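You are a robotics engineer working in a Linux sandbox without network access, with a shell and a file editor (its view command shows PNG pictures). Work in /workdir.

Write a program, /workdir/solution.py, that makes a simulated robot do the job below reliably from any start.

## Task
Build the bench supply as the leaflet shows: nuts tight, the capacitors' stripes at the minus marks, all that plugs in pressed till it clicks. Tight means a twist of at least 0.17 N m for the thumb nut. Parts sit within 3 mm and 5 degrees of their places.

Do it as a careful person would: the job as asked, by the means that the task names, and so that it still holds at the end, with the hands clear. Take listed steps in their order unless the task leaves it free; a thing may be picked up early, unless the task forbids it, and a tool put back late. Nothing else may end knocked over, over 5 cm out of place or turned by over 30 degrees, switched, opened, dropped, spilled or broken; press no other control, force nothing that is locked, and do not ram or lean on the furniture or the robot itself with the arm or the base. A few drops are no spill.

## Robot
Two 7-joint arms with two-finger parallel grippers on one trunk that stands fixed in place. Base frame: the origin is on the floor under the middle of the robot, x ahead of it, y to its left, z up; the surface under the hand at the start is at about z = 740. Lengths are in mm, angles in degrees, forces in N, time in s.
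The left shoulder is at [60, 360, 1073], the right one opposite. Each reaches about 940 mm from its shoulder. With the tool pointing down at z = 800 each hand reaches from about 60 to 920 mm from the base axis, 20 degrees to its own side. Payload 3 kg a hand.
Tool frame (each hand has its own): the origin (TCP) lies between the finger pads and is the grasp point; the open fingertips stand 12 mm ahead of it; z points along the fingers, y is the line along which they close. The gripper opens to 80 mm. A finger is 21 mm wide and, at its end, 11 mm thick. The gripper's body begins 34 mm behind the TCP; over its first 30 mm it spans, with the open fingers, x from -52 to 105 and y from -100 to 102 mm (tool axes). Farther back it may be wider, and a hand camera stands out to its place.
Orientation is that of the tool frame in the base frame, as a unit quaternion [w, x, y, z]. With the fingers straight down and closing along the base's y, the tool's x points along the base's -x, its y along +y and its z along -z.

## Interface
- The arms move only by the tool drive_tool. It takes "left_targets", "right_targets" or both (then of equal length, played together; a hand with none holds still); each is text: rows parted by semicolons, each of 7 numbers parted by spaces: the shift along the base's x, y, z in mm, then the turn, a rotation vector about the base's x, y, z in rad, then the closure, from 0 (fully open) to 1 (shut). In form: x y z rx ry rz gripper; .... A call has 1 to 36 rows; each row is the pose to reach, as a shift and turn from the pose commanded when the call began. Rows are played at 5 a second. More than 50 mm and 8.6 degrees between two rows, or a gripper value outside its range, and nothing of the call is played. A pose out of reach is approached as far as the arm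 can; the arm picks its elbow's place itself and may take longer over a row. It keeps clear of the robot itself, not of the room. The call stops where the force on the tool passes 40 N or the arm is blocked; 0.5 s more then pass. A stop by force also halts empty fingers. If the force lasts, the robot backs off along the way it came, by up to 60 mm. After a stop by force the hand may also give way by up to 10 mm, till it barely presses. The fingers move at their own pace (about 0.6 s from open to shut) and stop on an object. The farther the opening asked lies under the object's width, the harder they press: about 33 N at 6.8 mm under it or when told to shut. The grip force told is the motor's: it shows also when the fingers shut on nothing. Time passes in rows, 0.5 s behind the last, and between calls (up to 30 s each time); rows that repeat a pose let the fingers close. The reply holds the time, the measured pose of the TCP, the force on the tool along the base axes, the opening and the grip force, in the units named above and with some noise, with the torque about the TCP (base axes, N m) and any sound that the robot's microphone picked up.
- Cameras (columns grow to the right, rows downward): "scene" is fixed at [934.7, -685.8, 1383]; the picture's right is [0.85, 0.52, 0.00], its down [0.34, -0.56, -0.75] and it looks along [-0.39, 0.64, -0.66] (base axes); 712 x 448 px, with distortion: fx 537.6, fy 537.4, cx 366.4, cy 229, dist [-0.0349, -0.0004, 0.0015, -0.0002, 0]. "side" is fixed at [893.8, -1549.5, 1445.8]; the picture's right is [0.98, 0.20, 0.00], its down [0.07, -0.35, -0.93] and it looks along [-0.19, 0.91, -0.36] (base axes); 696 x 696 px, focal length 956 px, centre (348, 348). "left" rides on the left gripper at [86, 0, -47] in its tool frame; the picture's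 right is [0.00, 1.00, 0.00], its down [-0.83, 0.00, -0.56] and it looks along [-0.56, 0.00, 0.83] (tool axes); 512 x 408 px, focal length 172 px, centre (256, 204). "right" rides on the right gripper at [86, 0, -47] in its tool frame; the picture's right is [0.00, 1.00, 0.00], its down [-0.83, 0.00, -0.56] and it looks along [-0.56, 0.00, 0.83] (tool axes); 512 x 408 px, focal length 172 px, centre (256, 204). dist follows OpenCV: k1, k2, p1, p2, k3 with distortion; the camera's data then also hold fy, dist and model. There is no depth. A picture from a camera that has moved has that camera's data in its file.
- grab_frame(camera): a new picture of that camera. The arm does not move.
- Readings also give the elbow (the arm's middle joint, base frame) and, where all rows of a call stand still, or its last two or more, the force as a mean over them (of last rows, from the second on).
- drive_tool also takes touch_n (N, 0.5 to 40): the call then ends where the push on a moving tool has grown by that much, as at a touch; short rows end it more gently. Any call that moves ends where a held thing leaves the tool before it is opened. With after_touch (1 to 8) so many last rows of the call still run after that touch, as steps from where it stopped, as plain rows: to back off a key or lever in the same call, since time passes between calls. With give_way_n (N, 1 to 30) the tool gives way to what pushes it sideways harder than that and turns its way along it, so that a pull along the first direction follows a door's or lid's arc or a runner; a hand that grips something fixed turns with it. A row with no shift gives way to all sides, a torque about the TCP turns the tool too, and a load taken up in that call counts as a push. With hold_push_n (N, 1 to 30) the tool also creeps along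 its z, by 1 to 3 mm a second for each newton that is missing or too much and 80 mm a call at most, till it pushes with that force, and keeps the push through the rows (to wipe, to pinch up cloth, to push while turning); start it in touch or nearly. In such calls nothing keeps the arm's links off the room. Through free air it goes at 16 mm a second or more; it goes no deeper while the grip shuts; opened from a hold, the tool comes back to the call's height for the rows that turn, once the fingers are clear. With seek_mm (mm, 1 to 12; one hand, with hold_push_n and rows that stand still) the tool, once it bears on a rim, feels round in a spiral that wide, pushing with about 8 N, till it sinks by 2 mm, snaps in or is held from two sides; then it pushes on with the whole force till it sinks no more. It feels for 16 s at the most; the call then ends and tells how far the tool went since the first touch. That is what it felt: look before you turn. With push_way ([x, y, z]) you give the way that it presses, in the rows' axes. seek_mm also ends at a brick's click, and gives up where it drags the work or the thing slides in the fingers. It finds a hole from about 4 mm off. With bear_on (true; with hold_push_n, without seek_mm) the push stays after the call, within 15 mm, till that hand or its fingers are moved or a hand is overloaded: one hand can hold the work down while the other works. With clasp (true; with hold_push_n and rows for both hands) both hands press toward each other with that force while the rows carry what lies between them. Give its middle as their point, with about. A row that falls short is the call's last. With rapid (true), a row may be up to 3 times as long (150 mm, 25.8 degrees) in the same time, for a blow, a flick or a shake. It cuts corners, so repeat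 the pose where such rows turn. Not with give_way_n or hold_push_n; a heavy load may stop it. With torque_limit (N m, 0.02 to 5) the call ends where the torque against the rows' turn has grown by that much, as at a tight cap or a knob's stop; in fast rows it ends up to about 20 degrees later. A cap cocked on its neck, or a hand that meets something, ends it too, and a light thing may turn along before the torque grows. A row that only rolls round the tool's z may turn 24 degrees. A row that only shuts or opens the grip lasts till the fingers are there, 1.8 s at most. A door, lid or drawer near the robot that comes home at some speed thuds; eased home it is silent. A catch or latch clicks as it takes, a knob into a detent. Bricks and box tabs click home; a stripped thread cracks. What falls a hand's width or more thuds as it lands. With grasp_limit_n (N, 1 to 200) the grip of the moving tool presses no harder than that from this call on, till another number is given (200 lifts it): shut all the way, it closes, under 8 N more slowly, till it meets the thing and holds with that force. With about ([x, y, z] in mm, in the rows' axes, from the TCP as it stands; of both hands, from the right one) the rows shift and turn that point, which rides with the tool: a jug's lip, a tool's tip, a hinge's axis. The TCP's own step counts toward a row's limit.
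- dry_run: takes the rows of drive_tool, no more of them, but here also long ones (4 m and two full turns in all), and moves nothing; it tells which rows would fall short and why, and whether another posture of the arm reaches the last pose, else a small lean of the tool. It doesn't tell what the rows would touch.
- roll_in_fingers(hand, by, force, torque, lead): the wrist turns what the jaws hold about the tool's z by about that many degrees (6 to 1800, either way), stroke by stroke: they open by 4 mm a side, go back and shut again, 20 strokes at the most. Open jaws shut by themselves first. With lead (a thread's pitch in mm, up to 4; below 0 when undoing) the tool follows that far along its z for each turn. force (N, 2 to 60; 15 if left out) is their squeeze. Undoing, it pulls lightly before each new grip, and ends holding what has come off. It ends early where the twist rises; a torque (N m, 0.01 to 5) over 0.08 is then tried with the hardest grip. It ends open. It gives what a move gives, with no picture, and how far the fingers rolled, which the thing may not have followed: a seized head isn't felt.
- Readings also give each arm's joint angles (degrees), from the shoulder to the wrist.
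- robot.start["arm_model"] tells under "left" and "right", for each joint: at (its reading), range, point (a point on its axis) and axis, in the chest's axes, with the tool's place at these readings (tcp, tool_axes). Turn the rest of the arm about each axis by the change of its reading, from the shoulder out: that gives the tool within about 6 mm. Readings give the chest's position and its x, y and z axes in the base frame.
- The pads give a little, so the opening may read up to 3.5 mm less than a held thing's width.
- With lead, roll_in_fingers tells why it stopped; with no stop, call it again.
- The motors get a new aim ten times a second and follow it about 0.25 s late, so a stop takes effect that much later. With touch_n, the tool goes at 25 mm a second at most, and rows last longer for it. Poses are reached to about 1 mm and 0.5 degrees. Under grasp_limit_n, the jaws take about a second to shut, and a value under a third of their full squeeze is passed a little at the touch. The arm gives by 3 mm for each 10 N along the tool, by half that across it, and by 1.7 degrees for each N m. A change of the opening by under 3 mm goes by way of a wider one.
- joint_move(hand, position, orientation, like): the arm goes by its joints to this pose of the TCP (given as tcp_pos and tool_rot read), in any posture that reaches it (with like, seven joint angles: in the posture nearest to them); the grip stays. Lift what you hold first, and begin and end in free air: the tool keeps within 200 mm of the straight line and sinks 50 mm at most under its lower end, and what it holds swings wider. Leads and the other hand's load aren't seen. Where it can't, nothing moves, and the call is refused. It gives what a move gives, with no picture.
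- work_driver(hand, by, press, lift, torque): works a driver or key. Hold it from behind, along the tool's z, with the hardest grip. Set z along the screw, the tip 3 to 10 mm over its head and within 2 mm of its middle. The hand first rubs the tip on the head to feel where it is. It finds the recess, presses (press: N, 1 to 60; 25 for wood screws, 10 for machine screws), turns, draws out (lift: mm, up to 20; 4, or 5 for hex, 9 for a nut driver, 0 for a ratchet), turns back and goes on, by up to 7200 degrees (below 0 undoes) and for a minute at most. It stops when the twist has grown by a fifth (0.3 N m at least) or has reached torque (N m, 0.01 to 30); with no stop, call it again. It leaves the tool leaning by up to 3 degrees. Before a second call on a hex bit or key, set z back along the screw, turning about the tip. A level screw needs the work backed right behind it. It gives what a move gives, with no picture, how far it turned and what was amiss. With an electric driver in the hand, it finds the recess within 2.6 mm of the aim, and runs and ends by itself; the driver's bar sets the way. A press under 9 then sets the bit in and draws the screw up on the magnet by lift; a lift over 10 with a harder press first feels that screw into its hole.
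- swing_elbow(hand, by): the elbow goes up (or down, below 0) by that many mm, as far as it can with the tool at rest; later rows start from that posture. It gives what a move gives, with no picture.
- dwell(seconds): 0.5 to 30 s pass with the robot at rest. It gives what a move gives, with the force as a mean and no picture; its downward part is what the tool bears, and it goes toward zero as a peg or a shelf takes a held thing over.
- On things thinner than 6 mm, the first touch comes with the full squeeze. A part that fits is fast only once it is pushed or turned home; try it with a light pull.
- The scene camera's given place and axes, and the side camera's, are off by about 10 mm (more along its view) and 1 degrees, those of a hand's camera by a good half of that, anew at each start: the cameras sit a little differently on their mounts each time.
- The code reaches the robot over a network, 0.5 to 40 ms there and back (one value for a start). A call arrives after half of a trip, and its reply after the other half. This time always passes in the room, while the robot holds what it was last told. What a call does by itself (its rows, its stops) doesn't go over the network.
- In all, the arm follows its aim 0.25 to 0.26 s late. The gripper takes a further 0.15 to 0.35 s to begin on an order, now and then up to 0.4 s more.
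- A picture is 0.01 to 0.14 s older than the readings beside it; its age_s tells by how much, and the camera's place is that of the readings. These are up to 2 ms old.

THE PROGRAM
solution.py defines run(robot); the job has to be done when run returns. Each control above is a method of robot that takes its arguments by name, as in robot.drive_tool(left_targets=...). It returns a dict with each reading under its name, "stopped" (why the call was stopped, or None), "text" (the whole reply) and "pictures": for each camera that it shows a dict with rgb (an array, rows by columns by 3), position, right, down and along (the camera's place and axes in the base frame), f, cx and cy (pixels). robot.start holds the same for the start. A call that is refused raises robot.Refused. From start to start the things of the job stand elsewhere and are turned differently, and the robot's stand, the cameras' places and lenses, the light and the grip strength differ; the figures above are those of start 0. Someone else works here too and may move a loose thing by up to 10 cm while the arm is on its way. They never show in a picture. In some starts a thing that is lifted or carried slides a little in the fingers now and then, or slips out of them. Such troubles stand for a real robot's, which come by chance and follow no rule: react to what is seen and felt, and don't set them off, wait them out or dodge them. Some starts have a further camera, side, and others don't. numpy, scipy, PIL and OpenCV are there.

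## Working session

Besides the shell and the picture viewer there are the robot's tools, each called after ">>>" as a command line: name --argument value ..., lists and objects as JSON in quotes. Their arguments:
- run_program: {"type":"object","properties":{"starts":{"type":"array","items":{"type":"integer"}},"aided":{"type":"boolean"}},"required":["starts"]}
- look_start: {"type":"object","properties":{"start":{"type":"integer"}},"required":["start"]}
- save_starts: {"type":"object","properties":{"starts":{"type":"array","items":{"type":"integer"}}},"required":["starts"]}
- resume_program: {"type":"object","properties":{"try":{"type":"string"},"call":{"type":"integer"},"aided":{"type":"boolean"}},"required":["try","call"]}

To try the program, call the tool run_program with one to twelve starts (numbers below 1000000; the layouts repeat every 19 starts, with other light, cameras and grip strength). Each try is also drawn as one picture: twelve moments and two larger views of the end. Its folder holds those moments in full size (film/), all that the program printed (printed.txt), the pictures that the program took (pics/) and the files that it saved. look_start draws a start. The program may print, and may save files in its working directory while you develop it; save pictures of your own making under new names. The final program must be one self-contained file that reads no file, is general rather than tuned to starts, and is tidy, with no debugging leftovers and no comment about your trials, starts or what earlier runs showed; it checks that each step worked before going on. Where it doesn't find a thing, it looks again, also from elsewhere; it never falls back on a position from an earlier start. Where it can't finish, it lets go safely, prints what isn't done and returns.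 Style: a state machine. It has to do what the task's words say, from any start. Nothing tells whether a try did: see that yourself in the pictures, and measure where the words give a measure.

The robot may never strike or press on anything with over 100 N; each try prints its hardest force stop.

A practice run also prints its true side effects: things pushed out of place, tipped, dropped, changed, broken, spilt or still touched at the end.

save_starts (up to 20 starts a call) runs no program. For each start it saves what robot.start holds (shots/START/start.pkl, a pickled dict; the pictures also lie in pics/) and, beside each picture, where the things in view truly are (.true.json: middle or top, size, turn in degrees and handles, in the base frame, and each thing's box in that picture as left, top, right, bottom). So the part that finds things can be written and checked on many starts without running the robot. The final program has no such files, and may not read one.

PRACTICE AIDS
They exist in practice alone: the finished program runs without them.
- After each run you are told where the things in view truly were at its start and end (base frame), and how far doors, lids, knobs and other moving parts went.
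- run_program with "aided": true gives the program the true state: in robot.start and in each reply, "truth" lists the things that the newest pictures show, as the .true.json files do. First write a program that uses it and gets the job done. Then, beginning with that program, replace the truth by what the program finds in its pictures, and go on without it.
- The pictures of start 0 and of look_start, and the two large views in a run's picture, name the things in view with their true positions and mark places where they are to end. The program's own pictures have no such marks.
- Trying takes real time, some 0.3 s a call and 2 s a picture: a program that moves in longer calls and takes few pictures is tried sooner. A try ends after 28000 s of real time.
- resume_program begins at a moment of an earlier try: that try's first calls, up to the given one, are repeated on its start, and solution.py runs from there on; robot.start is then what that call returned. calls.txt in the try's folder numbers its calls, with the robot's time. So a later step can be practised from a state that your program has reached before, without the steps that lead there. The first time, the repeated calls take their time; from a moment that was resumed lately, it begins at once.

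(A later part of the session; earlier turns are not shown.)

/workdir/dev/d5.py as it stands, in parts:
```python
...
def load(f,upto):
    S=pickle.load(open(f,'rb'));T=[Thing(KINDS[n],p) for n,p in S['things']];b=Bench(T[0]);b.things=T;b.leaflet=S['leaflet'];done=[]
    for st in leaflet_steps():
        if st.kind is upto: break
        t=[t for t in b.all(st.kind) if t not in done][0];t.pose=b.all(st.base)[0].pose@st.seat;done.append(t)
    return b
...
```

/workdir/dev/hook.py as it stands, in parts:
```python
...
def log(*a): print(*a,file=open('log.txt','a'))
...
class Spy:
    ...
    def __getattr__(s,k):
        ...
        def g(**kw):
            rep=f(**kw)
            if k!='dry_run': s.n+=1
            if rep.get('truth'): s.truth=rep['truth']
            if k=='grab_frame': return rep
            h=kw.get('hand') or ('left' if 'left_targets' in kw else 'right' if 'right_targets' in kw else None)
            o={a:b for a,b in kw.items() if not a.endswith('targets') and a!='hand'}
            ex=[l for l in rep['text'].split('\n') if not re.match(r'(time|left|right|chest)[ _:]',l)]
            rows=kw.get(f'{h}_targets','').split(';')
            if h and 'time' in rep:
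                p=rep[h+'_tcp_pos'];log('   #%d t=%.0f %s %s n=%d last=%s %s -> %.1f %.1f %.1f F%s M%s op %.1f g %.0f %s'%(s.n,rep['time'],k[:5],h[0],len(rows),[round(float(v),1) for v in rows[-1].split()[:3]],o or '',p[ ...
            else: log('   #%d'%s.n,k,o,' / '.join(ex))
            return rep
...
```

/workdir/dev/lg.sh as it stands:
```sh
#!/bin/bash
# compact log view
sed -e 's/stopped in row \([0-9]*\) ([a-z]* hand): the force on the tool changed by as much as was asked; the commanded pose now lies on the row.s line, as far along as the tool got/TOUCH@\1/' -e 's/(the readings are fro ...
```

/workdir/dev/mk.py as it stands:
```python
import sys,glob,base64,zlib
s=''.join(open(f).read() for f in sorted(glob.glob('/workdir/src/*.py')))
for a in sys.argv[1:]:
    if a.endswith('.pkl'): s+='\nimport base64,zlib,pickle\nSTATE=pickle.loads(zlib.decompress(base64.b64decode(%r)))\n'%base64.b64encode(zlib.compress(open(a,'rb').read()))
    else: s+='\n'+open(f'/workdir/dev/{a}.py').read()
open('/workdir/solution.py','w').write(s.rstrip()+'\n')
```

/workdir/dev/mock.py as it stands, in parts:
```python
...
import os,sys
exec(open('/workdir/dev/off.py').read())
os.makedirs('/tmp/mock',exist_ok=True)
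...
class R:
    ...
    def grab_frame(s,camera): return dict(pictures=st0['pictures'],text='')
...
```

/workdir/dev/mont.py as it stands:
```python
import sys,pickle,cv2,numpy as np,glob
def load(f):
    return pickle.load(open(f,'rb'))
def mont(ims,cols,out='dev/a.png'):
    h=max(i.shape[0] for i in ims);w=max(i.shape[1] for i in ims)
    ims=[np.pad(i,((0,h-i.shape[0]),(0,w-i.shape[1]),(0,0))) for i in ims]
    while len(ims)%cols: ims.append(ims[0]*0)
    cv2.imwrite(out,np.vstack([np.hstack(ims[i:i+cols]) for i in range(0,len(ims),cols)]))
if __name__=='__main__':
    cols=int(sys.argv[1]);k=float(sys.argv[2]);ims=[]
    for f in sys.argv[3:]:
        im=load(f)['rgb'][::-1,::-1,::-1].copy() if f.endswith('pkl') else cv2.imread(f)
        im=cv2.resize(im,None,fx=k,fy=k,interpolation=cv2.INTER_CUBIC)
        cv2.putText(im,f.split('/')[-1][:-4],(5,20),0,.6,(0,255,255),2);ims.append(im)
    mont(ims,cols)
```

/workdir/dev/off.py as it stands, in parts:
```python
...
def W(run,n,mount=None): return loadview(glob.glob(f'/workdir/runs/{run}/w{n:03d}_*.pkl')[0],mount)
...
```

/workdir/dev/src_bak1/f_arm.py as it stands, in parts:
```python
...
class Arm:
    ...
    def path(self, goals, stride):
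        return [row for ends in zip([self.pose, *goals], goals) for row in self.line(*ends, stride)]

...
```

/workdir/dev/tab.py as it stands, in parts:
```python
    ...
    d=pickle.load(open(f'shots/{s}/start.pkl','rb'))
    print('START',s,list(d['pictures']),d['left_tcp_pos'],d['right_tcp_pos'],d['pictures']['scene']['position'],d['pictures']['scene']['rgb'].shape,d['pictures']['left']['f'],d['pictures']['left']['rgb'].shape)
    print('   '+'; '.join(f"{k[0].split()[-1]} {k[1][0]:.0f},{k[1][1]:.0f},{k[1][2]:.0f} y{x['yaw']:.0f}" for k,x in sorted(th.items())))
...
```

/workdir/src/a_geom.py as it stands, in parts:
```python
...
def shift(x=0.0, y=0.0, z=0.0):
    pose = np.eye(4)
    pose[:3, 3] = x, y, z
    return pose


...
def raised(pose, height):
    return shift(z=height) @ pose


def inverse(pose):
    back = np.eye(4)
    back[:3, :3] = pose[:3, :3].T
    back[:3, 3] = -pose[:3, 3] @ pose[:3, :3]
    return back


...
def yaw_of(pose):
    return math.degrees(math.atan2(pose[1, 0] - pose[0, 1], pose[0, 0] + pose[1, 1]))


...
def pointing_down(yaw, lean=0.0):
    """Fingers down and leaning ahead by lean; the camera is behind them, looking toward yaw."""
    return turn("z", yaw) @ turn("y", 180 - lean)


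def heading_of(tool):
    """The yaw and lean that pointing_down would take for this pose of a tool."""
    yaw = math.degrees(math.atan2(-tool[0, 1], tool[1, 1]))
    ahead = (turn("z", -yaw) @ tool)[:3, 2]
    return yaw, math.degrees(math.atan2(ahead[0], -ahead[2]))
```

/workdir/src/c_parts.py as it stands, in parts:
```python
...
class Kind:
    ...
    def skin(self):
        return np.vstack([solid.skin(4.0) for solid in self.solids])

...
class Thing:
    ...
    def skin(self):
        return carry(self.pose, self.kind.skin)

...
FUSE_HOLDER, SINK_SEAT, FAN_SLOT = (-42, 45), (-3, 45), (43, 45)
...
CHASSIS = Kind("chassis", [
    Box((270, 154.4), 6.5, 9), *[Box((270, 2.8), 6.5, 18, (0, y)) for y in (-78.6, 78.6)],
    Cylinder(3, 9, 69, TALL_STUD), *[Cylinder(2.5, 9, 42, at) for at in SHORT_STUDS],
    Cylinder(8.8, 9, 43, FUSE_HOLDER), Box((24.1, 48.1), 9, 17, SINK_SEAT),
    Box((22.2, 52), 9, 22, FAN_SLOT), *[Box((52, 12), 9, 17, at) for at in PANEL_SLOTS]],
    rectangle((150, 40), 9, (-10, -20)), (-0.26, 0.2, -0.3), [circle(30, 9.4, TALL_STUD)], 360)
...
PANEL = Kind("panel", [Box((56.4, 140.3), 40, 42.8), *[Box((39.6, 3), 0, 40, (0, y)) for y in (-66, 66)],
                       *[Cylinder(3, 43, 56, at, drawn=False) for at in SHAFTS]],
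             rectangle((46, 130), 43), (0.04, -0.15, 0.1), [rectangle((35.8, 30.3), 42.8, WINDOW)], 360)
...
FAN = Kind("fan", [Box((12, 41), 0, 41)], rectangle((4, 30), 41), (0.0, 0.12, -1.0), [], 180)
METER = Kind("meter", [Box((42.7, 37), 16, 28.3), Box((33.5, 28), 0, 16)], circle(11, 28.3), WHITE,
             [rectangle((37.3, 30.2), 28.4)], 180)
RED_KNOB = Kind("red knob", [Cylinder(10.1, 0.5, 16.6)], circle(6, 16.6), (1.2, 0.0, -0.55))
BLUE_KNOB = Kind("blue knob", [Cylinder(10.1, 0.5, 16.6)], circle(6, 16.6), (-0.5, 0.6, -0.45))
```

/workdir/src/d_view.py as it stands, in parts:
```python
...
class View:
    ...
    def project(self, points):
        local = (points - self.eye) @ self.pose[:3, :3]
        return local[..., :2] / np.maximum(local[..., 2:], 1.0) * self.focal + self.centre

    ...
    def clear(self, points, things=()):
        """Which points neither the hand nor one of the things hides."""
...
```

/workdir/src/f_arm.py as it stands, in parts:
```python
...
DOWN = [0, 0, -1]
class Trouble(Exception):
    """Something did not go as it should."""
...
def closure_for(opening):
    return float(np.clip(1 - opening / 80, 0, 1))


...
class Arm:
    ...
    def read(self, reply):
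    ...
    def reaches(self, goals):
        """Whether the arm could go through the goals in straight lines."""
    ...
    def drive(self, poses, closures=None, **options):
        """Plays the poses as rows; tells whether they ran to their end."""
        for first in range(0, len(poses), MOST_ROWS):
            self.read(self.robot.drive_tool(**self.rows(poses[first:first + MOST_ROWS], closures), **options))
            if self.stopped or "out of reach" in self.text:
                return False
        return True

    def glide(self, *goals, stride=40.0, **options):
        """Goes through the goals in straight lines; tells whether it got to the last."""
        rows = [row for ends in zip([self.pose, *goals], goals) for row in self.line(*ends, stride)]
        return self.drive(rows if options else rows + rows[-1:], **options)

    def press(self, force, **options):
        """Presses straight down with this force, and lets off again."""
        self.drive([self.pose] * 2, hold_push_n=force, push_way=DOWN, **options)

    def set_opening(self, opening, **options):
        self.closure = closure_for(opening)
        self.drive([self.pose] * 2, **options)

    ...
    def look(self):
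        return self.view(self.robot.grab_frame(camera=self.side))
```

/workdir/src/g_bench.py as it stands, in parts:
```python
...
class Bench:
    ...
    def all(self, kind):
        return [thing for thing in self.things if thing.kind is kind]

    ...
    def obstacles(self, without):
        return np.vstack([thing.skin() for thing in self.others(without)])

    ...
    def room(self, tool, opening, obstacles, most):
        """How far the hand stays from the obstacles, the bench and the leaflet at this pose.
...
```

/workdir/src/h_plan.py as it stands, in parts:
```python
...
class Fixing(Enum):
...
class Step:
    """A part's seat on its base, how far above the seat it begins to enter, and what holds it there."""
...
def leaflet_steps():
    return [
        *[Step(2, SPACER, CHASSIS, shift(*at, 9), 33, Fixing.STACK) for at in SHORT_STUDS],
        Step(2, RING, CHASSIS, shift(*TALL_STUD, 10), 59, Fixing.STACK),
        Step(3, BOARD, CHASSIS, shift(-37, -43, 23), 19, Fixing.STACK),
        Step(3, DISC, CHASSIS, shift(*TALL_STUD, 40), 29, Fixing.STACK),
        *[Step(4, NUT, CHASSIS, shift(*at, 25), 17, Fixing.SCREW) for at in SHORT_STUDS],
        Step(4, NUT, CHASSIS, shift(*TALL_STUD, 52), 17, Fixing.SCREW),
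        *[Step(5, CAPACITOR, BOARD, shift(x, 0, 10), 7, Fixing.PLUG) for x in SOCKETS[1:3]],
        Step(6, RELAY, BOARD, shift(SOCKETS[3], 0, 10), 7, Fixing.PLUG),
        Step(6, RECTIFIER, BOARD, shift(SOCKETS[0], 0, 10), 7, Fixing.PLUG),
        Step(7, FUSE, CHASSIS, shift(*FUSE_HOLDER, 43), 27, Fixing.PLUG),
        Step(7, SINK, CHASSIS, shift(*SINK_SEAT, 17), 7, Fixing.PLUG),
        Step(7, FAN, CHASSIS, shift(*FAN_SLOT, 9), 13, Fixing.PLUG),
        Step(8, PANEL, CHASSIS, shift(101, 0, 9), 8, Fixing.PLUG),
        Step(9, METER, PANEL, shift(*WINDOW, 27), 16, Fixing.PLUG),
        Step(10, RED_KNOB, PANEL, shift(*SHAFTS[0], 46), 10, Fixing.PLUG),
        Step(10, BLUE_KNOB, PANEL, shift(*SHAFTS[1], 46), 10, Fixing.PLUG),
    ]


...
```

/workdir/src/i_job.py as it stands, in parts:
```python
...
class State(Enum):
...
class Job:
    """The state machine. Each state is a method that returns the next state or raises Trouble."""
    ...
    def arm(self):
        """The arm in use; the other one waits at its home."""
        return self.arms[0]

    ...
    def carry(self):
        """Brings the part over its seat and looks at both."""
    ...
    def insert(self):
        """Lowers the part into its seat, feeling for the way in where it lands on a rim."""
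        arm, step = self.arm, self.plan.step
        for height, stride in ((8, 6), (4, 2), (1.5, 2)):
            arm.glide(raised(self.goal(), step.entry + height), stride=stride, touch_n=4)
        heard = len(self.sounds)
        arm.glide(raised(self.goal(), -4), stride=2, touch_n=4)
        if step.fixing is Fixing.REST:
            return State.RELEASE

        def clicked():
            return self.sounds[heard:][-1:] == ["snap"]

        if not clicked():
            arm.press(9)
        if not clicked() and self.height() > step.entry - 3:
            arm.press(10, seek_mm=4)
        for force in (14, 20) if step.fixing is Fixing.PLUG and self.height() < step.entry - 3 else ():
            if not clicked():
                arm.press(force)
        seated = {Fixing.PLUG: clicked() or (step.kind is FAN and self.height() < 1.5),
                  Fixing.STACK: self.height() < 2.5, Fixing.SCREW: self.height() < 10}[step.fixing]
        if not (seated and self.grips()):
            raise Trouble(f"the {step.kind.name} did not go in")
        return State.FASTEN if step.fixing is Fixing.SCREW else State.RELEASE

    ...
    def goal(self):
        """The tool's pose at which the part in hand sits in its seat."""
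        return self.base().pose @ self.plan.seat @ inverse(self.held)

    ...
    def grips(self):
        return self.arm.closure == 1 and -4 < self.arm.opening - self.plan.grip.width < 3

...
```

View /workdir/dev/a.png

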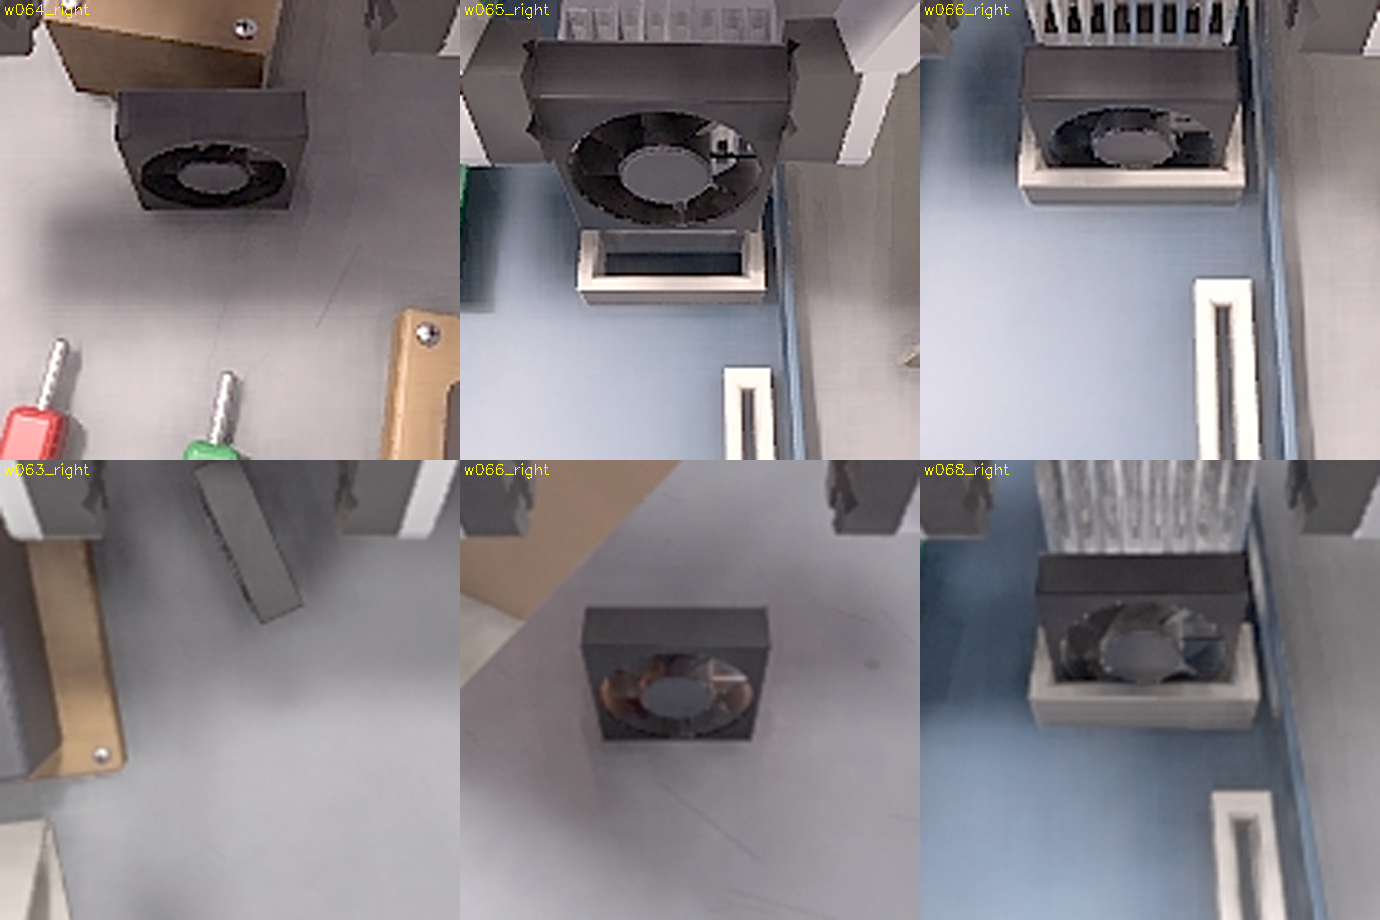

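```bash
cd /workdir && export OMP_NUM_THREADS=1 && python3 - <<'EOF'
exec(open('dev/off.py').read())
ims=[]
for f in ('leaf_265_140','leaf_265_70','leaf_370_70'):
    d=pickle.load(open(f'runs/003_start0/{f}.pkl','rb'));im=d['rgb'][::-1,::-1,::-1][:,60:452]
    ims.append(cv2.resize(im,None,fx=1.25,fy=1.25,interpolation=cv2.INTER_CUBIC))
# fan from survey views
S=pickle.load(open('runs/016_start4/st_039.pkl','rb')) if os.path.exists('runs/016_start4/st_039.pkl') else None
P=[p for n,p,_ in S['things'] if n=='fan'][0];c=carry(P,[[0,0,20]])
out=[]
for n in range(1,19):
    v=W('016_start4',n);px=v.project(c)[0];e=carry(inverse(P),v.eye)
    if v.clear(c).all() and np.linalg.norm(e)<260:
        r=int(45*172/np.linalg.norm(e));im=cv2.getRectSubPix(v.rgb,(2*r,2*r),tuple(px))[::-1,::-1,::-1].astype(np.float32)
        im=cv2.resize((255*(im/255)**.6).astype(np.uint8),(245,255),interpolation=cv2.INTER_CUBIC);cv2.putText(im,'%d x%.0f'%(n,e[0]),(3,14),0,.5,(0,255,255),1);out.append(im)
out=(out+[np.zeros((255,245,3),np.uint8)]*6)[:6]
cv2.imwrite('dev/a.png',np.vstack([np.hstack(ims),np.hstack(out)]))
EOF
```

```text
(no output)
```

View /workdir/dev/a.png

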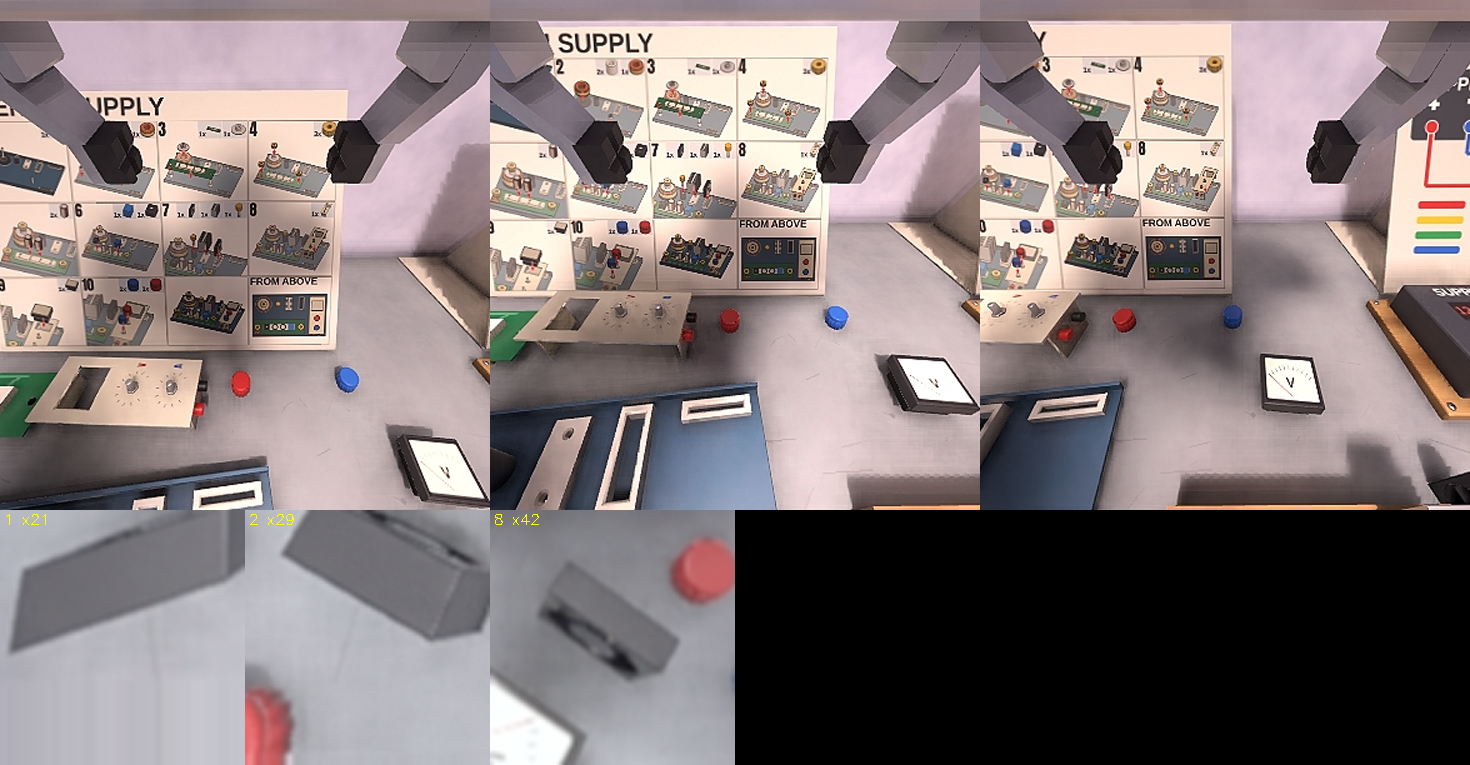

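```bash
cd /workdir && dev/lg.sh runs/016_start0/log.txt | grep -A5 -E '^#(433|398|344) ' | cut -c1-150; dev/lg.sh runs/016_start8/log.txt | grep -A5 -E '^#(373|442) ' | cut -c1-150; grep -m3 'hold_push_n' runs/016_start8/calls.txt | cut -c1-400; head -c 600 runs/013_start1/calls.txt; cat runs/013_start1/printed.txt | head
```

```text
#344 t=653 r n=2 [0.0, 0.0, 0.0] {hold_push_n: 9} -> 565.9 -65.9 64.6 F[-3.1, -0.9, 9.0] op 21.0 g 33 err [-0. 0.9 3.6] [-0.3 0.1 -0.4]
#345 t=654 r n=2 [0.0, 0.0, 0.0] {hold_push_n: 14} -> 566.0 -66.1 63.8 F[-4.1, -2.2, 10.8] op 21.0 g 33 err [0.2 0.7 2.8] [-0.4 0.1 -0.4]
#346 t=654 r n=2 [0.0, 0.0, 0.0] {hold_push_n: 20} -> 566.0 -65.9 61.0 F[-6.0, -3.7, 16.2] op 21.0 g 33 heard: snap err [0.1 0.9 0. ] [-0.4 -0. -0.4]
>> release capacitor
#347 t=657 r n=2 [0.0, 0.0, 0.0] -> 566.0 -66.0 61.0 F[0.9, 0.1, 0.3] op 33.5 g 0 
#348 t=658 r n=5 [0.0, 0.0, 10.0] -> 565.6 -66.4 64.3 F[0.5, 0.5, -1.6] op 33.5 g 0 
--
#398 t=732 r n=2 [0.0, 0.0, 0.0] {hold_push_n: 9} -> 606.0 13.6 67.6 F[-2.6, -3.4, 7.7] op 15.4 g 33 err [-0.4 0.2 8.7] [-0.2 -0.1 -0.3]
#399 t=732 r n=2 [0.0, 0.0, 0.0] {hold_push_n: 14} -> 606.3 13.6 63.2 F[-2.4, -3.0, 6.7] op 15.4 g 33 err [-0.2 0.4 4.3] [-0.2 -0.1 -0.3]
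#400 t=733 r n=2 [0.0, 0.0, 0.0] {hold_push_n: 20} -> 606.1 13.4 58.5 F[-5.4, -5.0, 12.5] op 15.4 g 33 heard: snap err [-0.2 0.1 -0.4] [-0.2 -0.1 -0.3
>> release fuse carrier
#401 t=735 r n=2 [0.0, 0.0, 0.0] -> 606.0 13.4 58.6 F[-0.1, -0.1, 0.0] op 28.4 g 0 
#402 t=737 r n=5 [0.0, 0.0, 10.0] -> 606.4 13.2 63.5 F[-0.2, -0.4, 1.0] op 28.4 g 0 
--
#433 t=783 r n=2 [0.0, 0.0, 0.0] {hold_push_n: 9} -> 671.3 -39.3 51.3 F[-1.7, 1.1, -0.3] op 40.3 g 34 err [0. 0.3 3.9] [ 0.1 -0.2 0.4]
#434 t=784 r n=2 [0.0, 0.0, 0.0] {hold_push_n: 14} -> 671.5 -38.9 47.3 F[-4.6, -2.7, 13.3] op 40.3 g 33 err [ 0.1 0.8 -0.1] [ 0.2 -0.4 0.3]
#435 t=785 r n=2 [0.0, 0.0, 0.0] {hold_push_n: 20} -> 671.6 -38.8 47.3 F[-6.2, -2.4, 19.7] op 40.3 g 33 err [ 0.1 1. -0.1] [ 0.3 -0.5 0.4]
>> release fan
#436 t=787 r n=2 [0.0, 0.0, 0.0] -> 671.5 -38.8 47.4 F[0.4, -0.7, 0.5] op 53.2 g 0 
#437 t=788 r n=5 [0.0, 0.0, 10.0] -> 671.5 -39.8 46.5 F[0.4, -0.1, -0.2] op 53.2 g 0 
#373 t=712 r n=2 [0.0, 0.0, 0.0] {hold_push_n: 9} -> 505.4 -25.9 52.1 F[-1.5, 2.4, 0.5] op 21.1 g 31 err [-2.6 0.3 0.7] [0.3 0.1 0.2]
#374 t=713 r n=2 [0.0, 0.0, 0.0] {hold_push_n: 14} -> 505.1 -26.0 49.1 F[-6.5, 1.3, 12.0] op 21.1 g 31 heard: snap err [-2.7 0. -2.3] [0.3 0.1 0.2]
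>> release rectifier
#375 t=715 r n=2 [0.0, 0.0, 0.0] -> 505.1 -25.9 49.1 F[-0.8, -0.9, 0.1] op 34.0 g 0 
#376 t=716 r n=5 [0.0, 0.0, 10.0] -> 506.5 -28.0 53.7 F[0.1, 0.0, 0.8] op 34.0 g 0 
#377 t=717 r n=3 [0.0, 0.0, 30.0] -> 505.8 -27.6 83.6 F[0.3, -0.5, 0.0] op 34.0 g 0 
--
#442 t=820 r n=2 [0.0, 0.0, 0.0] {hold_push_n: 9} -> 650.4 -66.6 51.5 F[0.7, 1.6, 0.9] op 40.1 g 31 err [ 0.3 -0.1 7.2] [0.4 0. 0.1]
#443 t=821 r n=2 [0.0, 0.0, 0.0] {hold_push_n: 14} -> 650.4 -66.7 44.1 F[1.2, 2.4, 2.3] op 40.1 g 31 err [ 0.4 -0.2 -0.2] [ 0.3 -0. 0.1]
#444 t=822 r n=2 [0.0, 0.0, 0.0] {hold_push_n: 20} -> 650.7 -66.4 43.9 F[-4.6, -1.2, 18.4] op 40.1 g 31 err [ 0.4 0.1 -0.4] [ 0. -0.1 0.1]
>> release fan
#445 t=824 r n=2 [0.0, 0.0, 0.0] -> 650.6 -66.5 44.1 F[-0.2, 0.0, -0.3] op 53.1 g 0 
#446 t=825 r n=5 [0.0, 0.0, 10.0] -> 650.5 -66.7 45.5 F[-0.1, 0.5, 0.5] op 53.1 g 0 
1 2.4 s drive_tool
2 4.9 s drive_tool
3 5.0 s grab_frame
4 6.3 s drive_tool
5 6.3 s grab_frame
6 7.8 s drive_tool
7 7.8 s grab_frame
8 9.4 s drive_tool
9 9.4 s grab_frame
10 11.9 s drive_tool
11 11.9 s grab_frame
12 13.7 s drive_tool
13 13.7 s grab_frame
14 15.2 s drive_tool
15 15.2 s grab_frame
16 19.4 s drive_tool
17 19.4 s grab_frame
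18 21.3 s drive_tool
19 21.4 s grab_frame
20 24.5 s drive_tool
21 24.5 s grab_frame
22 29.7 s drive_tool
23 32.9 s drive_tool
24 32.9 s grab_frame
25 34.2 s drive_tool
26 34.2 s grab_frame
27 36.0 s drive_tool
28 36.0 s grab_frame
29 37.4 s drive_tool
30 37.4 s
```

```bash
cd /workdir && cp -r src dev/src_bak2 && python3 - <<'EOF'
import re
p='src/f_arm.py';s=open(p).read()
s=s.replace('''    def press(self, force, **options):
        """Presses straight down with this force, and lets off again."""
        self.drive([self.pose] * 2, hold_push_n=force, push_way=DOWN, **options)
''','''    def press(self, force, depth):
        """Goes straight down till it presses with this force, by depth at most, and lets off again."""
        self.glide(raised(self.pose, -depth - force / 2), stride=1.5, touch_n=force)

    def seek(self):
        """Feels round for the hole that the part in hand has just missed."""
        self.drive([self.pose] * 2, hold_push_n=10, push_way=DOWN, seek_mm=4)
''')
open(p,'w').write(s)
p='src/i_job.py';s=open(p).read()
a=s.index('        def clicked():');b=s.index('        return State.FASTEN if')
s=s[:a]+'''        def seated():
            clicked = "snap" in self.sounds[heard:] and self.height() < 4
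            return clicked if step.fixing is Fixing.PLUG else self.height() < (8 if step.fixing is Fixing.SCREW else 1.5)

        for force in (8, 13, 19):
            if not seated():
                arm.press(force, self.height() + 2)
            if not seated() and self.height() > step.entry - 3:
                arm.seek()
                if not seated() and self.height() > step.entry - 3:
                    break
        if not (seated() and self.grips()):
            raise Trouble(f"the {step.kind.name} did not go in")
'''+s[b:]
open(p,'w').write(s)
p='src/h_plan.py';s=open(p).read()
s=s.replace("Step(7, FAN, CHASSIS, shift(*FAN_SLOT, 9), 13, Fixing.PLUG)","Step(7, FAN, CHASSIS, shift(*FAN_SLOT, 9), 13, Fixing.STACK)")
open(p,'w').write(s)
import pickle
for S in (0,2,3,5,6,9): print(S,pickle.load(open(f'shots/{S}/start.pkl','rb'))['left_tcp_pos'])
EOF
cat > dev/x20.py <<'EOF'
VAR={}
def run(robot):
    j=_job[0]=Job(Spy(robot));x=robot.start['left_tcp_pos'][0]
    var=min(XS,key=lambda k:abs(XS[k]-x));log('VARIANT',var)
    j.todo=[s for s in j.todo if s.kind in (FAN,PANEL,METER,RED_KNOB,BLUE_KNOB)]
    base_insert=j.insert;base_check=j.check
    def poke(target,forces,yaw=None):
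        a=j.arm;a.glide(raised(a.pose,15));a.set_opening(0,grasp_limit_n=200)
        T=shift(*target)@shift(z=12)@pointing_down(heading_of(a.pose)[0] if yaw is None else yaw)
        a.glide(raised(T,25));a.glide(raised(T,6),stride=5,touch_n=4);n=len(j.sounds)
        for f in forces:
            a.press(f,12)
            if 'snap' in j.sounds[n:]: break
        a.glide(raised(a.pose,30),stride=10)
    def insert():
        a,step=j.arm,j.plan.step
        if step.kind is FAN:
            r=base_insert();log('FAN test')
            for f in (15,25,33): a.press(f,3)
            a.glide(raised(a.pose,60),stride=6);a.look()
            j.plan.end.yaw+=180;g=raised(j.goal(),50)
            if a.reaches([g,j.goal()]) and j.bench.room(j.goal(),50.,j.bench.obstacles(j.plan.thing),10.)>2:
                a.glide(raised(a.pose,30),raised(g,30),g);j.carry();r=base_insert()
                for f in (15,25,33): a.press(f,3)
            else:
                j.plan.end.yaw-=180;j.carry();r=base_insert()
            return r
        if step.kind is PANEL or var==0: return base_insert()
        for height,stride in ((8,6),(4,2),(1.5,2)): a.glide(raised(j.goal(),step.entry+height),stride=stride,touch_n=4)
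        a.glide(raised(j.goal(),4),stride=2,touch_n=4)
        if j.height()>6: a.glide(raised(a.pose,4-j.height()),stride=1.5,touch_n=8)
        if j.height()>6: a.seek()
        if var==2:
            a.drive([a.pose]*5,hold_push_n=7,push_way=DOWN)
            a.drive([a.pose]*6,[1,1]+[closure_for(j.plan.end.opening)]*4,hold_push_n=7,push_way=DOWN);a.closure=closure_for(j.plan.end.opening)
        if var==3:
            a.set_opening(0,grasp_limit_n=5);a.drive([a.pose]*6);a.press(7,6)
        return State.RELEASE
    def check():
        step,thing=j.plan.step,j.plan.thing;r=base_check();log('SOUNDS',j.sounds)
        if var==1 and step.base is PANEL:
            poke(carry(thing.pose,[[0,0,thing.kind.skin[:,2].max()]])[0],(3.5,6,10,15));log('SOUNDS',j.sounds)
        if step.base is PANEL and j.sounds[-1]=='pop':
            P=j.bench.all(PANEL)[0].pose;poke(carry(P,[[0,-64,43]])[0],(3.5,6,10,15),yaw_of(P)+90);log('SOUNDS',j.sounds)
        return r
    j.insert=insert;j.check=check
    j.run();log('END',len(j.todo),j.sounds)
    L,R=sorted(j.arms,key=lambda a:a.side);C=np.array([560.,0,930])
    for a in (L,R): a.glide(a.home)
    def pair(l,r,ol,orr):
        L.closure=closure_for(ol);R.closure=closure_for(orr)
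        log('PAIR');log(L.reaches([l@shift(z=-60),l]),R.reaches([r@shift(z=-90),r@shift(z=-30)]))
        L.glide(l@shift(z=-60),l);R.glide(r@shift(z=-90),r@shift(z=-40));R.look();L.look()
        R.glide(r,stride=3,touch_n=4);log('gap',(inverse(r)@R.pose)[:3,3].round(1));R.look();L.look();j.robot.grab_frame(camera='scene')
        R.glide(r@shift(z=-90));L.glide(l@shift(z=-90))
        for a in (L,R): a.glide(a.home)
    if var==0: pair(shift(*C)@pointing_down(-90,45),shift(*C)@pointing_down(90,45),20,20)
    if var==1: pair(shift(*C)@pointing_down(-90,90),shift(*C)@pointing_down(90,90),20,20)
    if var==2: pair(shift(*C)@pointing_down(-90,90),shift(*C)@pointing_down(90,0),20,20)
    if var==3: pair(shift(*C)@pointing_down(90,-90),shift(*C)@pointing_down(-90,-90),20,20)
EOF
```

```text
0 [639.1, 245.9, 1023.5]
2 [507.9, 213.2, 1053.0]
3 [554.7, 173.3, 1000.4]
5 [584.5, 249.7, 1062.2]
6 [525.3, 186.5, 1051.9]
9 [607.0, 176.0, 1074.0]
```

```bash
cd /workdir && sed -i 's/^VAR={}/XS={0:639.1,1:507.9,2:554.7,3:584.5}/' dev/x20.py && python3 dev/mk.py hook trace x20 && python3 -c "import ast;ast.parse(open('solution.py').read())" && cat dev/mock.py | head -60
```

```text
# smoke test: kinematic fake robot, vision stubbed after a real survey replay
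import os,sys
exec(open('/workdir/dev/off.py').read())
os.makedirs('/tmp/mock',exist_ok=True)
S=pickle.load(open(sys.argv[1],'rb'));st0=pickle.load(open('shots/1/start.pkl','rb'));os.chdir('/tmp/mock');open('log.txt','w')
_f=fit
def fit(kind,pose,views,*a,**k): _f(kind,pose,views,*a,**k);return pose,.9
_j=judge
def judge(kind,pose,views,others): _j(kind,pose,views,others);return pose,.9
class R:
    class Refused(Exception): pass
    start=st0
    def __init__(s): s.a={h:Arm(s,h,[]) for h in('left','right')};s.p={h:s.a[h].home for h in s.a};s.o={h:80 for h in s.a};s.t=0;s.n=0;s.start=dict(st0,**s.rep())
    def rep(s,text='',stopped=None):
        d=dict(text=text,stopped=stopped,time=s.t)
        for h,p in s.p.items():
            q=Rotation.from_matrix(p[:3,:3]).as_quat();d.update({h+'_tcp_pos':p[:3,3].tolist(),h+'_tool_rot':[q[3],*q[:3]],h+'_opening':s.o[h],h+'_wrist_force':[0,0,0],h+'_moment':[0,0,0],h+'_grasp_force':0})
        return d
    def dry_run(s,**k): return dict(text='every row is in reach')
    def grab_frame(s,camera): return dict(pictures=st0['pictures'],text='')
    def drive_tool(s,**k):
        h='left' if 'left_targets' in k else 'right';rows=np.array([[float(v) for v in r.split()] for r in k[h+'_targets'].split(';')]);assert len(rows)<=36
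        P=[s.p[h]]
        for r in rows: q=spin(r[3:6])@s.p[h];q[:3,3]=s.p[h][:3,3]+r[:3];P.append(q)
        for a,b in zip(P,P[1:]):
            roll=abs(twist(a,b)@a[:3,2])>.999*np.linalg.norm(twist(a,b))
            assert distance(a,b)<50*(3 if k.get('rapid') else 1) and angle(a,b)<(25.8 if k.get('rapid') else 24 if roll else 8.6),(distance(a,b),angle(a,b),k)
        s.p[h]=P[-1];s.t+=len(rows)*.2+.5;j=_job[0];c=rows[-1][6];s.o[h]=80*(1-c) if c<1 else j.plan.grip.width-1;text=''
        if 'hold_push_n' in k: text='heard: snap'
        if 'torque_limit' in k:
            s.n+=1
            if s.n%10 in(9,0): return s.rep('the torque grew by the amount asked','t')
        return s.rep(text)
exec(open('/workdir/dev/trace.py').read())
STATE=dict(things=[(e[0],e[1],None) for e in S['things']],leaflet=S['leaflet'],cleared=[],mounts=S['mounts'],colours=S['colours'],todo=19,arm='left',rested=False)
r=R();run(r);print('time',r.t,open('log.txt').read()[-200:])
```

>>> run_program --starts '[0,2,3,5]'

```text
start 0: the program ran to its end; ended at 273 s after 170 calls; force stops 0; side effects: none; picture: runs/017_start0/film.png
truly, at the start (base frame, mm): supply chassis middle [610.0, -46.0, 774.0], turned -40.0 degrees; ring transformer middle [381.0, 87.0, 755.0], turned -45.0 degrees; clamp disc middle [424.0, 28.0, 746.0], turned -45.0 degrees; board spacer middle [454.0, 171.0, 747.0], turned -76.0 degrees; board spacer middle [534.0, 127.0, 747.0], turned -34.0 degrees; regulator board middle [576.0, 187.0, 757.0], turned -45.0 degrees; cooling fan middle [872.0, -286.0, 760.0], turned -34.0 degrees; thumb nut middle [405.0, 182.0, 748.0], turned -55.0 degrees; thumb nut middle [431.0, 132.0, 748.0], turned -25.0 degrees; thumb nut middle [492.0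, 86.0, 748.0], turned -31.0 degrees; smoothing capacitor middle [732.0, -286.0, 765.0], turned -45.0 degrees; smoothing capacitor middle [770.0, -325.0, 765.0], turned -45.0 degrees; square rectifier middle [694.0, -248.0, 755.0], turned -45.0 degrees; cube relay middle [750.0, -192.0, 780.0], turned -45.0 degrees; fuse carrier middle [786.0, -228.0, 765.0], turned -45.0 degrees; heat sink middle [824.0, -265.0, 791.0], turned -45.0 degrees
truly, at the end (base frame, mm): supply chassis middle [610.0, -46.0, 774.0], turned -40.0 degrees; ring transformer middle [381.0, 87.0, 755.0], turned -45.0 degrees; clamp disc middle [424.0, 28.0, 746.0], turned -45.0 degrees; board spacer middle [454.0, 171.0, 747.0], turned -76.0 degrees; board spacer middle [534.0, 127.0, 747.0], turned -34.0 degrees; regulator board middle [576.0, 187.0, 757.0], turned -45.0 degrees; cooling fan middle [872.0, -286.0, 760.0], turned -34.0 degrees; thumb nut middle [405.0, 182.0, 748.0], turned -55.0 degrees; thumb nut middle [431.0, 132.0, 748.0], turned -25.0 degrees; thumb nut middle [492.0, 86.0, 748.0], turned -31.0 degrees; smoothing capacitor middle [732.0, -286.0, 765.0], turned -45.0 degrees; smoothing capacitor middle [770.0, -325.0, 765.0], turned -45.0 degrees; square rectifier middle [694.0, -248.0, 755.0], turned -45.0 degrees; cube relay middle [750.0, -192.0, 780.0], turned -45.0 degrees; fuse carrier middle [786.0, -228.0, 765.0], turned -45.0 degrees; heat sink middle [824.0, -265.0, 791.0], turned -45.0 degrees
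choose: there is no way to take the fan
choose: there is no way to take the fan
choose: there is no way to take the fan
choose: there is no way to take the fan
choose: there is no way to take the fan
choose: there is no way to take the fan
choose: there is no way to take the fan
not done: step 7, the fan that slides down a stud
not done: step 8, the panel that is pressed in till it clicks
not done: step 9, the meter that is pressed in till it clicks
not done: step 10, the red knob that is pressed in till it clicks
not done: step 10, the blue knob that is pressed in till it clicks

start 2: the program ran to its end; ended at 274 s after 170 calls; force stops 0; side effects: none; picture: runs/017_start2/film.png
truly, at the start (base frame, mm): supply chassis middle [589.0, -92.0, 774.0], turned -43.0 degrees; ring transformer middle [366.0, 71.0, 755.0], turned -51.0 degrees; clamp disc middle [421.0, 15.0, 746.0], turned -34.0 degrees; board spacer middle [452.0, 90.0, 747.0], turned -33.0 degrees; board spacer middle [424.0, 117.0, 747.0], turned -49.0 degrees; regulator board middle [576.0, 187.0, 757.0], turned -45.0 degrees; cooling fan middle [885.0, -283.0, 760.0], turned -53.0 degrees; thumb nut middle [410.0, 156.0, 748.0], turned -58.0 degrees; thumb nut middle [461.0, 138.0, 748.0], turned -58.0 degrees; thumb nut middle [563.0, 102.0, 748.0], turned -51.0 degrees; smoothing capacitor middle [732.0, -286.0, 765.0], turned -45.0 degrees; smoothing capacitor middle [770.0, -325.0, 765.0], turned -45.0 degrees; square rectifier middle [694.0, -248.0, 755.0], turned -45.0 degrees; cube relay middle [750.0, -192.0, 780.0], turned -45.0 degrees; fuse carrier middle [786.0, -228.0, 765.0], turned -45.0 degrees; heat sink middle [824.0, -265.0, 791.0], turned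 -45.0 degrees
truly, at the end (base frame, mm): supply chassis middle [589.0, -92.0, 774.0], turned -43.0 degrees; ring transformer middle [366.0, 71.0, 755.0], turned -51.0 degrees; clamp disc middle [421.0, 15.0, 746.0], turned -34.0 degrees; board spacer middle [452.0, 90.0, 747.0], turned -33.0 degrees; board spacer middle [424.0, 117.0, 747.0], turned -49.0 degrees; regulator board middle [576.0, 187.0, 757.0], turned -45.0 degrees; cooling fan middle [885.0, -283.0, 760.0], turned -53.0 degrees; thumb nut middle [410.0, 156.0, 748.0], turned -58.0 degrees; thumb nut middle [461.0, 138.0, 748.0], turned -58.0 degrees; thumb nut middle [563.0, 102.0, 748.0], turned -51.0 degrees; smoothing capacitor middle [732.0, -286.0, 765.0], turned -45.0 degrees; smoothing capacitor middle [770.0, -325.0, 765.0], turned -45.0 degrees; square rectifier middle [694.0, -248.0, 755.0], turned -45.0 degrees; cube relay middle [750.0, -192.0, 780.0], turned -45.0 degrees; fuse carrier middle [786.0, -228.0, 765.0], turned -45.0 degrees; heat sink middle [824.0, -265.0, 791.0], turned -45.0 degrees
choose: there is no way to take the fan
choose: there is no way to take the fan
choose: there is no way to take the fan
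choose: there is no way to take the fan
choose: there is no way to take the fan
choose: there is no way to take the fan
choose: there is no way to take the fan
not done: step 7, the fan that slides down a stud
not done: step 8, the panel that is pressed in till it clicks
not done: step 9, the meter that is pressed in till it clicks
not done: step 10, the red knob that is pressed in till it clicks
not done: step 10, the blue knob that is pressed in till it clicks

start 3: the program ran to its end; ended at 275 s after 331 calls; force stops 0; side effects: none; picture: runs/017_start3/film.png
truly, at the start (base frame, mm): supply chassis middle [579.0, -76.0, 774.0], turned -41.0 degrees; ring transformer middle [364.0, 109.0, 755.0], turned -41.0 degrees; clamp disc middle [391.0, 23.0, 746.0], turned -54.0 degrees; board spacer middle [463.0, 215.0, 747.0], turned -27.0 degrees; board spacer middle [524.0, 148.0, 747.0], turned -60.0 degrees; regulator board middle [576.0, 187.0, 757.0], turned -45.0 degrees; cooling fan middle [806.0, -100.0, 760.0], turned -44.0 degrees; thumb nut middle [408.0, 184.0, 748.0], turned -41.0 degrees; thumb nut middle [457.0, 122.0, 748.0], turned -65.0 degrees; thumb nut middle [451.0, 67.0, 748.0], turned -43.0 degrees; smoothing capacitor middle [732.0, -286.0, 765.0], turned -45.0 degrees; smoothing capacitor middle [770.0, -325.0, 765.0], turned -45.0 degrees; square rectifier middle [694.0, -248.0, 755.0], turned -45.0 degrees; cube relay middle [750.0, -192.0, 780.0], turned -45.0 degrees; fuse carrier middle [786.0, -228.0, 765.0], turned -45.0 degrees; heat sink middle [824.0, -265.0, 791.0], turned -45.0 degrees
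truly, at the end (base frame, mm): supply chassis middle [579.0, -76.0, 774.0], turned -41.0 degrees; ring transformer middle [364.0, 109.0, 755.0], turned -41.0 degrees; clamp disc middle [391.0, 23.0, 746.0], turned -54.0 degrees; board spacer middle [463.0, 215.0, 747.0], turned -27.0 degrees; board spacer middle [524.0, 148.0, 747.0], turned -60.0 degrees; regulator board middle [576.0, 187.0, 757.0], turned -45.0 degrees; cooling fan middle [806.0, -100.0, 760.0], turned -44.0 degrees; thumb nut middle [408.0, 184.0, 748.0], turned -41.0 degrees; thumb nut middle [457.0, 122.0, 748.0], turned -65.0 degrees; thumb nut middle [451.0, 67.0, 748.0], turned -43.0 degrees; smoothing capacitor middle [732.0, -286.0, 765.0], turned -45.0 degrees; smoothing capacitor middle [770.0, -325.0, 765.0], turned -45.0 degrees; square rectifier middle [694.0, -248.0, 755.0], turned -45.0 degrees; cube relay middle [750.0, -192.0, 780.0], turned -45.0 degrees; fuse carrier middle [786.0, -228.0, 765.0], turned -45.0 degrees; heat sink middle [824.0, -265.0, 791.0], turned -45.0 degrees
choose: there is no way to take the fan
choose: there is no way to take the fan
choose: there is no way to take the fan
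choose: there is no way to take the fan
choose: there is no way to take the fan
choose: there is no way to take the fan
choose: there is no way to take the fan
not done: step 7, the fan that slides down a stud
not done: step 8, the panel that is pressed in till it clicks
not done: step 9, the meter that is pressed in till it clicks
not done: step 10, the red knob that is pressed in till it clicks
not done: step 10, the blue knob that is pressed in till it clicks

start 5: the program ran to its end; ended at 275 s after 170 calls; force stops 0; side effects: none; picture: runs/017_start5/film.png
truly, at the start (base frame, mm): supply chassis middle [612.0, -66.0, 774.0], turned -56.0 degrees; ring transformer middle [357.0, 89.0, 755.0], turned -49.0 degrees; clamp disc middle [414.0, 22.0, 746.0], turned -41.0 degrees; board spacer middle [484.0, 204.0, 747.0], turned -6.0 degrees; board spacer middle [497.0, 131.0, 747.0], turned -34.0 degrees; regulator board middle [576.0, 187.0, 757.0], turned -45.0 degrees; cooling fan middle [897.0, -212.0, 760.0], turned -23.0 degrees; thumb nut middle [417.0, 149.0, 748.0], turned -45.0 degrees; thumb nut middle [528.0, 107.0, 748.0], turned -59.0 degrees; thumb nut middle [458.0, 92.0, 748.0], turned -32.0 degrees; smoothing capacitor middle [732.0, -286.0, 765.0], turned -45.0 degrees; smoothing capacitor middle [770.0, -325.0, 765.0], turned -45.0 degrees; square rectifier middle [694.0, -248.0, 755.0], turned -45.0 degrees; cube relay middle [750.0, -192.0, 780.0], turned -45.0 degrees; fuse carrier middle [786.0, -228.0, 765.0], turned -45.0 degrees; heat sink middle [824.0, -265.0, 791.0], turned -45.0 degrees
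truly, at the end (base frame, mm): supply chassis middle [612.0, -66.0, 774.0], turned -56.0 degrees; ring transformer middle [357.0, 89.0, 755.0], turned -49.0 degrees; clamp disc middle [414.0, 22.0, 746.0], turned -41.0 degrees; board spacer middle [484.0, 204.0, 747.0], turned -6.0 degrees; board spacer middle [497.0, 131.0, 747.0], turned -34.0 degrees; regulator board middle [576.0, 187.0, 757.0], turned -45.0 degrees; cooling fan middle [897.0, -212.0, 760.0], turned -23.0 degrees; thumb nut middle [417.0, 149.0, 748.0], turned -45.0 degrees; thumb nut middle [528.0, 107.0, 748.0], turned -59.0 degrees; thumb nut middle [458.0, 92.0, 748.0], turned -32.0 degrees; smoothing capacitor middle [732.0, -286.0, 765.0], turned -45.0 degrees; smoothing capacitor middle [770.0, -325.0, 765.0], turned -45.0 degrees; square rectifier middle [694.0, -248.0, 755.0], turned -45.0 degrees; cube relay middle [750.0, -192.0, 780.0], turned -45.0 degrees; fuse carrier middle [786.0, -228.0, 765.0], turned -45.0 degrees; heat sink middle [824.0, -265.0, 791.0], turned -45.0 degrees
choose: there is no way to take the fan
choose: there is no way to take the fan
choose: there is no way to take the fan
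choose: there is no way to take the fan
choose: there is no way to take the fan
choose: there is no way to take the fan
choose: there is no way to take the fan
not done: step 7, the fan that slides down a stud
not done: step 8, the panel that is pressed in till it clicks
not done: step 9, the meter that is pressed in till it clicks
not done: step 10, the red knob that is pressed in till it clicks
not done: step 10, the blue knob that is pressed in till it clicks
```

```bash
cd /workdir && grep -m4 'dry_run' runs/017_start3/log.txt | cut -c1-500; grep -m2 'dry_run' runs/017_start0/log.txt | cut -c1-400; grep -c dry_run runs/016_start*/log.txt; grep -h dry_run runs/016_start*/log.txt | grep -v 'every row' | cut -c1-300 | head -5
```

```text
   #39 dry_run {} 
   #39 dry_run {} 
   #39 dry_run {} 
   #39 dry_run {} 
   #156 dry_run {} every row is in reach
   #156 dry_run {} every row is in reach
runs/016_start0/log.txt:28
runs/016_start1/log.txt:80
runs/016_start4/log.txt:23
runs/016_start8/log.txt:33
   #107 dry_run {} 
   #312 dry_run {} 
   #312 dry_run {} 
   #312 dry_run {} 
   #312 dry_run {} 
```

```bash
cd /workdir && sed -i "s/            else: log('   #%d'%s.n,k,o,' \/ '.join(ex))/            else: log('   #%d'%s.n,k,o,rep['text'].replace('\\\\n',' \/ ')[:400])/" dev/hook.py && grep -n "else: log" dev/hook.py; head -70 runs/017_start0/log.txt | tail -22 | cut -c1-200; python3 - <<'EOF'
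exec(open('/workdir/dev/off.py').read())
import glob
for r in ('017_start0','017_start3'):
    f=sorted(glob.glob(f'runs/{r}/st_*.pkl'))[0];S=pickle.load(open(f,'rb'));print(f,S['arm'],[n for n,_,_ in S['things']])
EOF
```

```text
20:            else: log('   #%d'%s.n,k,o,rep['text'].replace('\n',' / ')[:400])
   look w019_left
   #43 t=100 drive l n=6 last=[-25.9, 8.7, -80.1]  -> 385.4 82.6 122.9 F[-0.2, -0.6, 0.3] M[-0.04, -0.03, 0.03] op 80.2 g 0 
   look w020_left
   #45 t=102 drive l n=7 last=[128.9, -16.3, 60.8]  -> 513.9 67.0 184.5 F[0.0, -1.2, 0.2] M[0.01, -0.03, -0.03] op 80.2 g 0 
   look w021_left
   #47 t=104 drive l n=7 last=[108.7, -89.5, -41.5]  -> 622.8 -22.0 143.5 F[-0.3, 0.4, -0.5] M[0.02, -0.02, -0.01] op 80.2 g 0 
   look w022_left
   #49 t=106 drive l n=7 last=[39.1, 133.9, 2.9]  -> 660.6 111.5 145.4 F[-0.3, 0.5, 0.3] M[-0.04, 0.01, 0.02] op 80.2 g 0 
   look w023_left
   #51 t=108 drive l n=7 last=[-114.9, 71.7, -22.4]  -> 547.2 183.2 123.0 F[-0.2, 0.8, -0.3] M[0.0, 0.05, 0.0] op 80.2 g 0 
   look w024_left
   #53 t=110 drive l n=11 last=[-45.7, -45.2, 20.0]  -> 500.5 137.3 142.2 F[-0.1, 0.3, 0.6] M[0.0, -0.02, -0.02] op 80.2 g 0 
   look w025_left
   #55 t=112 drive l n=7 last=[70.2, -137.8, 0.8]  -> 570.8 0.1 143.7 F[-0.1, 0.0, 0.2] M[0.01, -0.01, -0.01] op 80.2 g 0 
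   look w026_left
   #57 t=115 drive l n=9 last=[12.8, 46.7, -0.7]  -> 583.8 46.0 142.8 F[-0.4, -0.1, 0.0] M[-0.02, 0.02, -0.03] op 80.2 g 0 
   look w027_left
stock [('chassis', '[609.9 -45.7 0.0 | yaw -39.4 tilt 0.0]'), ('board', '[576.5 187.4 12.0 | yaw -44.9 tilt 0.0]'), ('panel', '[705.6 60.0 0.0 | yaw 43.2 tilt 0.0]'), ('transformer', '[381.4 86.6 0.0 
>> choose fan
!! TROUBLE choose Trouble('there is no way to take the fan')
>> recover fan
   #59 t=120 drive l n=7 last=[0.0, 0.0, 40.0]  -> 584.2 46.4 182.5 F[-0.1, -0.3, 0.3] M[-0.03, -0.01, 0.02] op 80.2 g 0 
runs/017_start0/st_039.pkl left ['chassis', 'board', 'panel', 'transformer', 'clamp disc', 'heat sink', 'relay', 'fuse carrier', 'capacitor', 'capacitor', 'rectifier', 'meter', 'thumb nut', 'thumb nut', 'thumb nut', 'spacer', 'spacer', 'fan', 'red knob', 'blue knob', 'high rack', 'low rack', 'test rig']
runs/017_start3/st_039.pkl left ['chassis', 'board', 'panel', 'transformer', 'clamp disc', 'heat sink', 'relay', 'fuse carrier', 'capacitor', 'capacitor', 'rectifier', 'meter', 'thumb nut', 'thumb nut', 'thumb nut', 'spacer', 'spacer', 'fan', 'red knob', 'blue knob', 'high rack', 'low rack', 'test rig']
```

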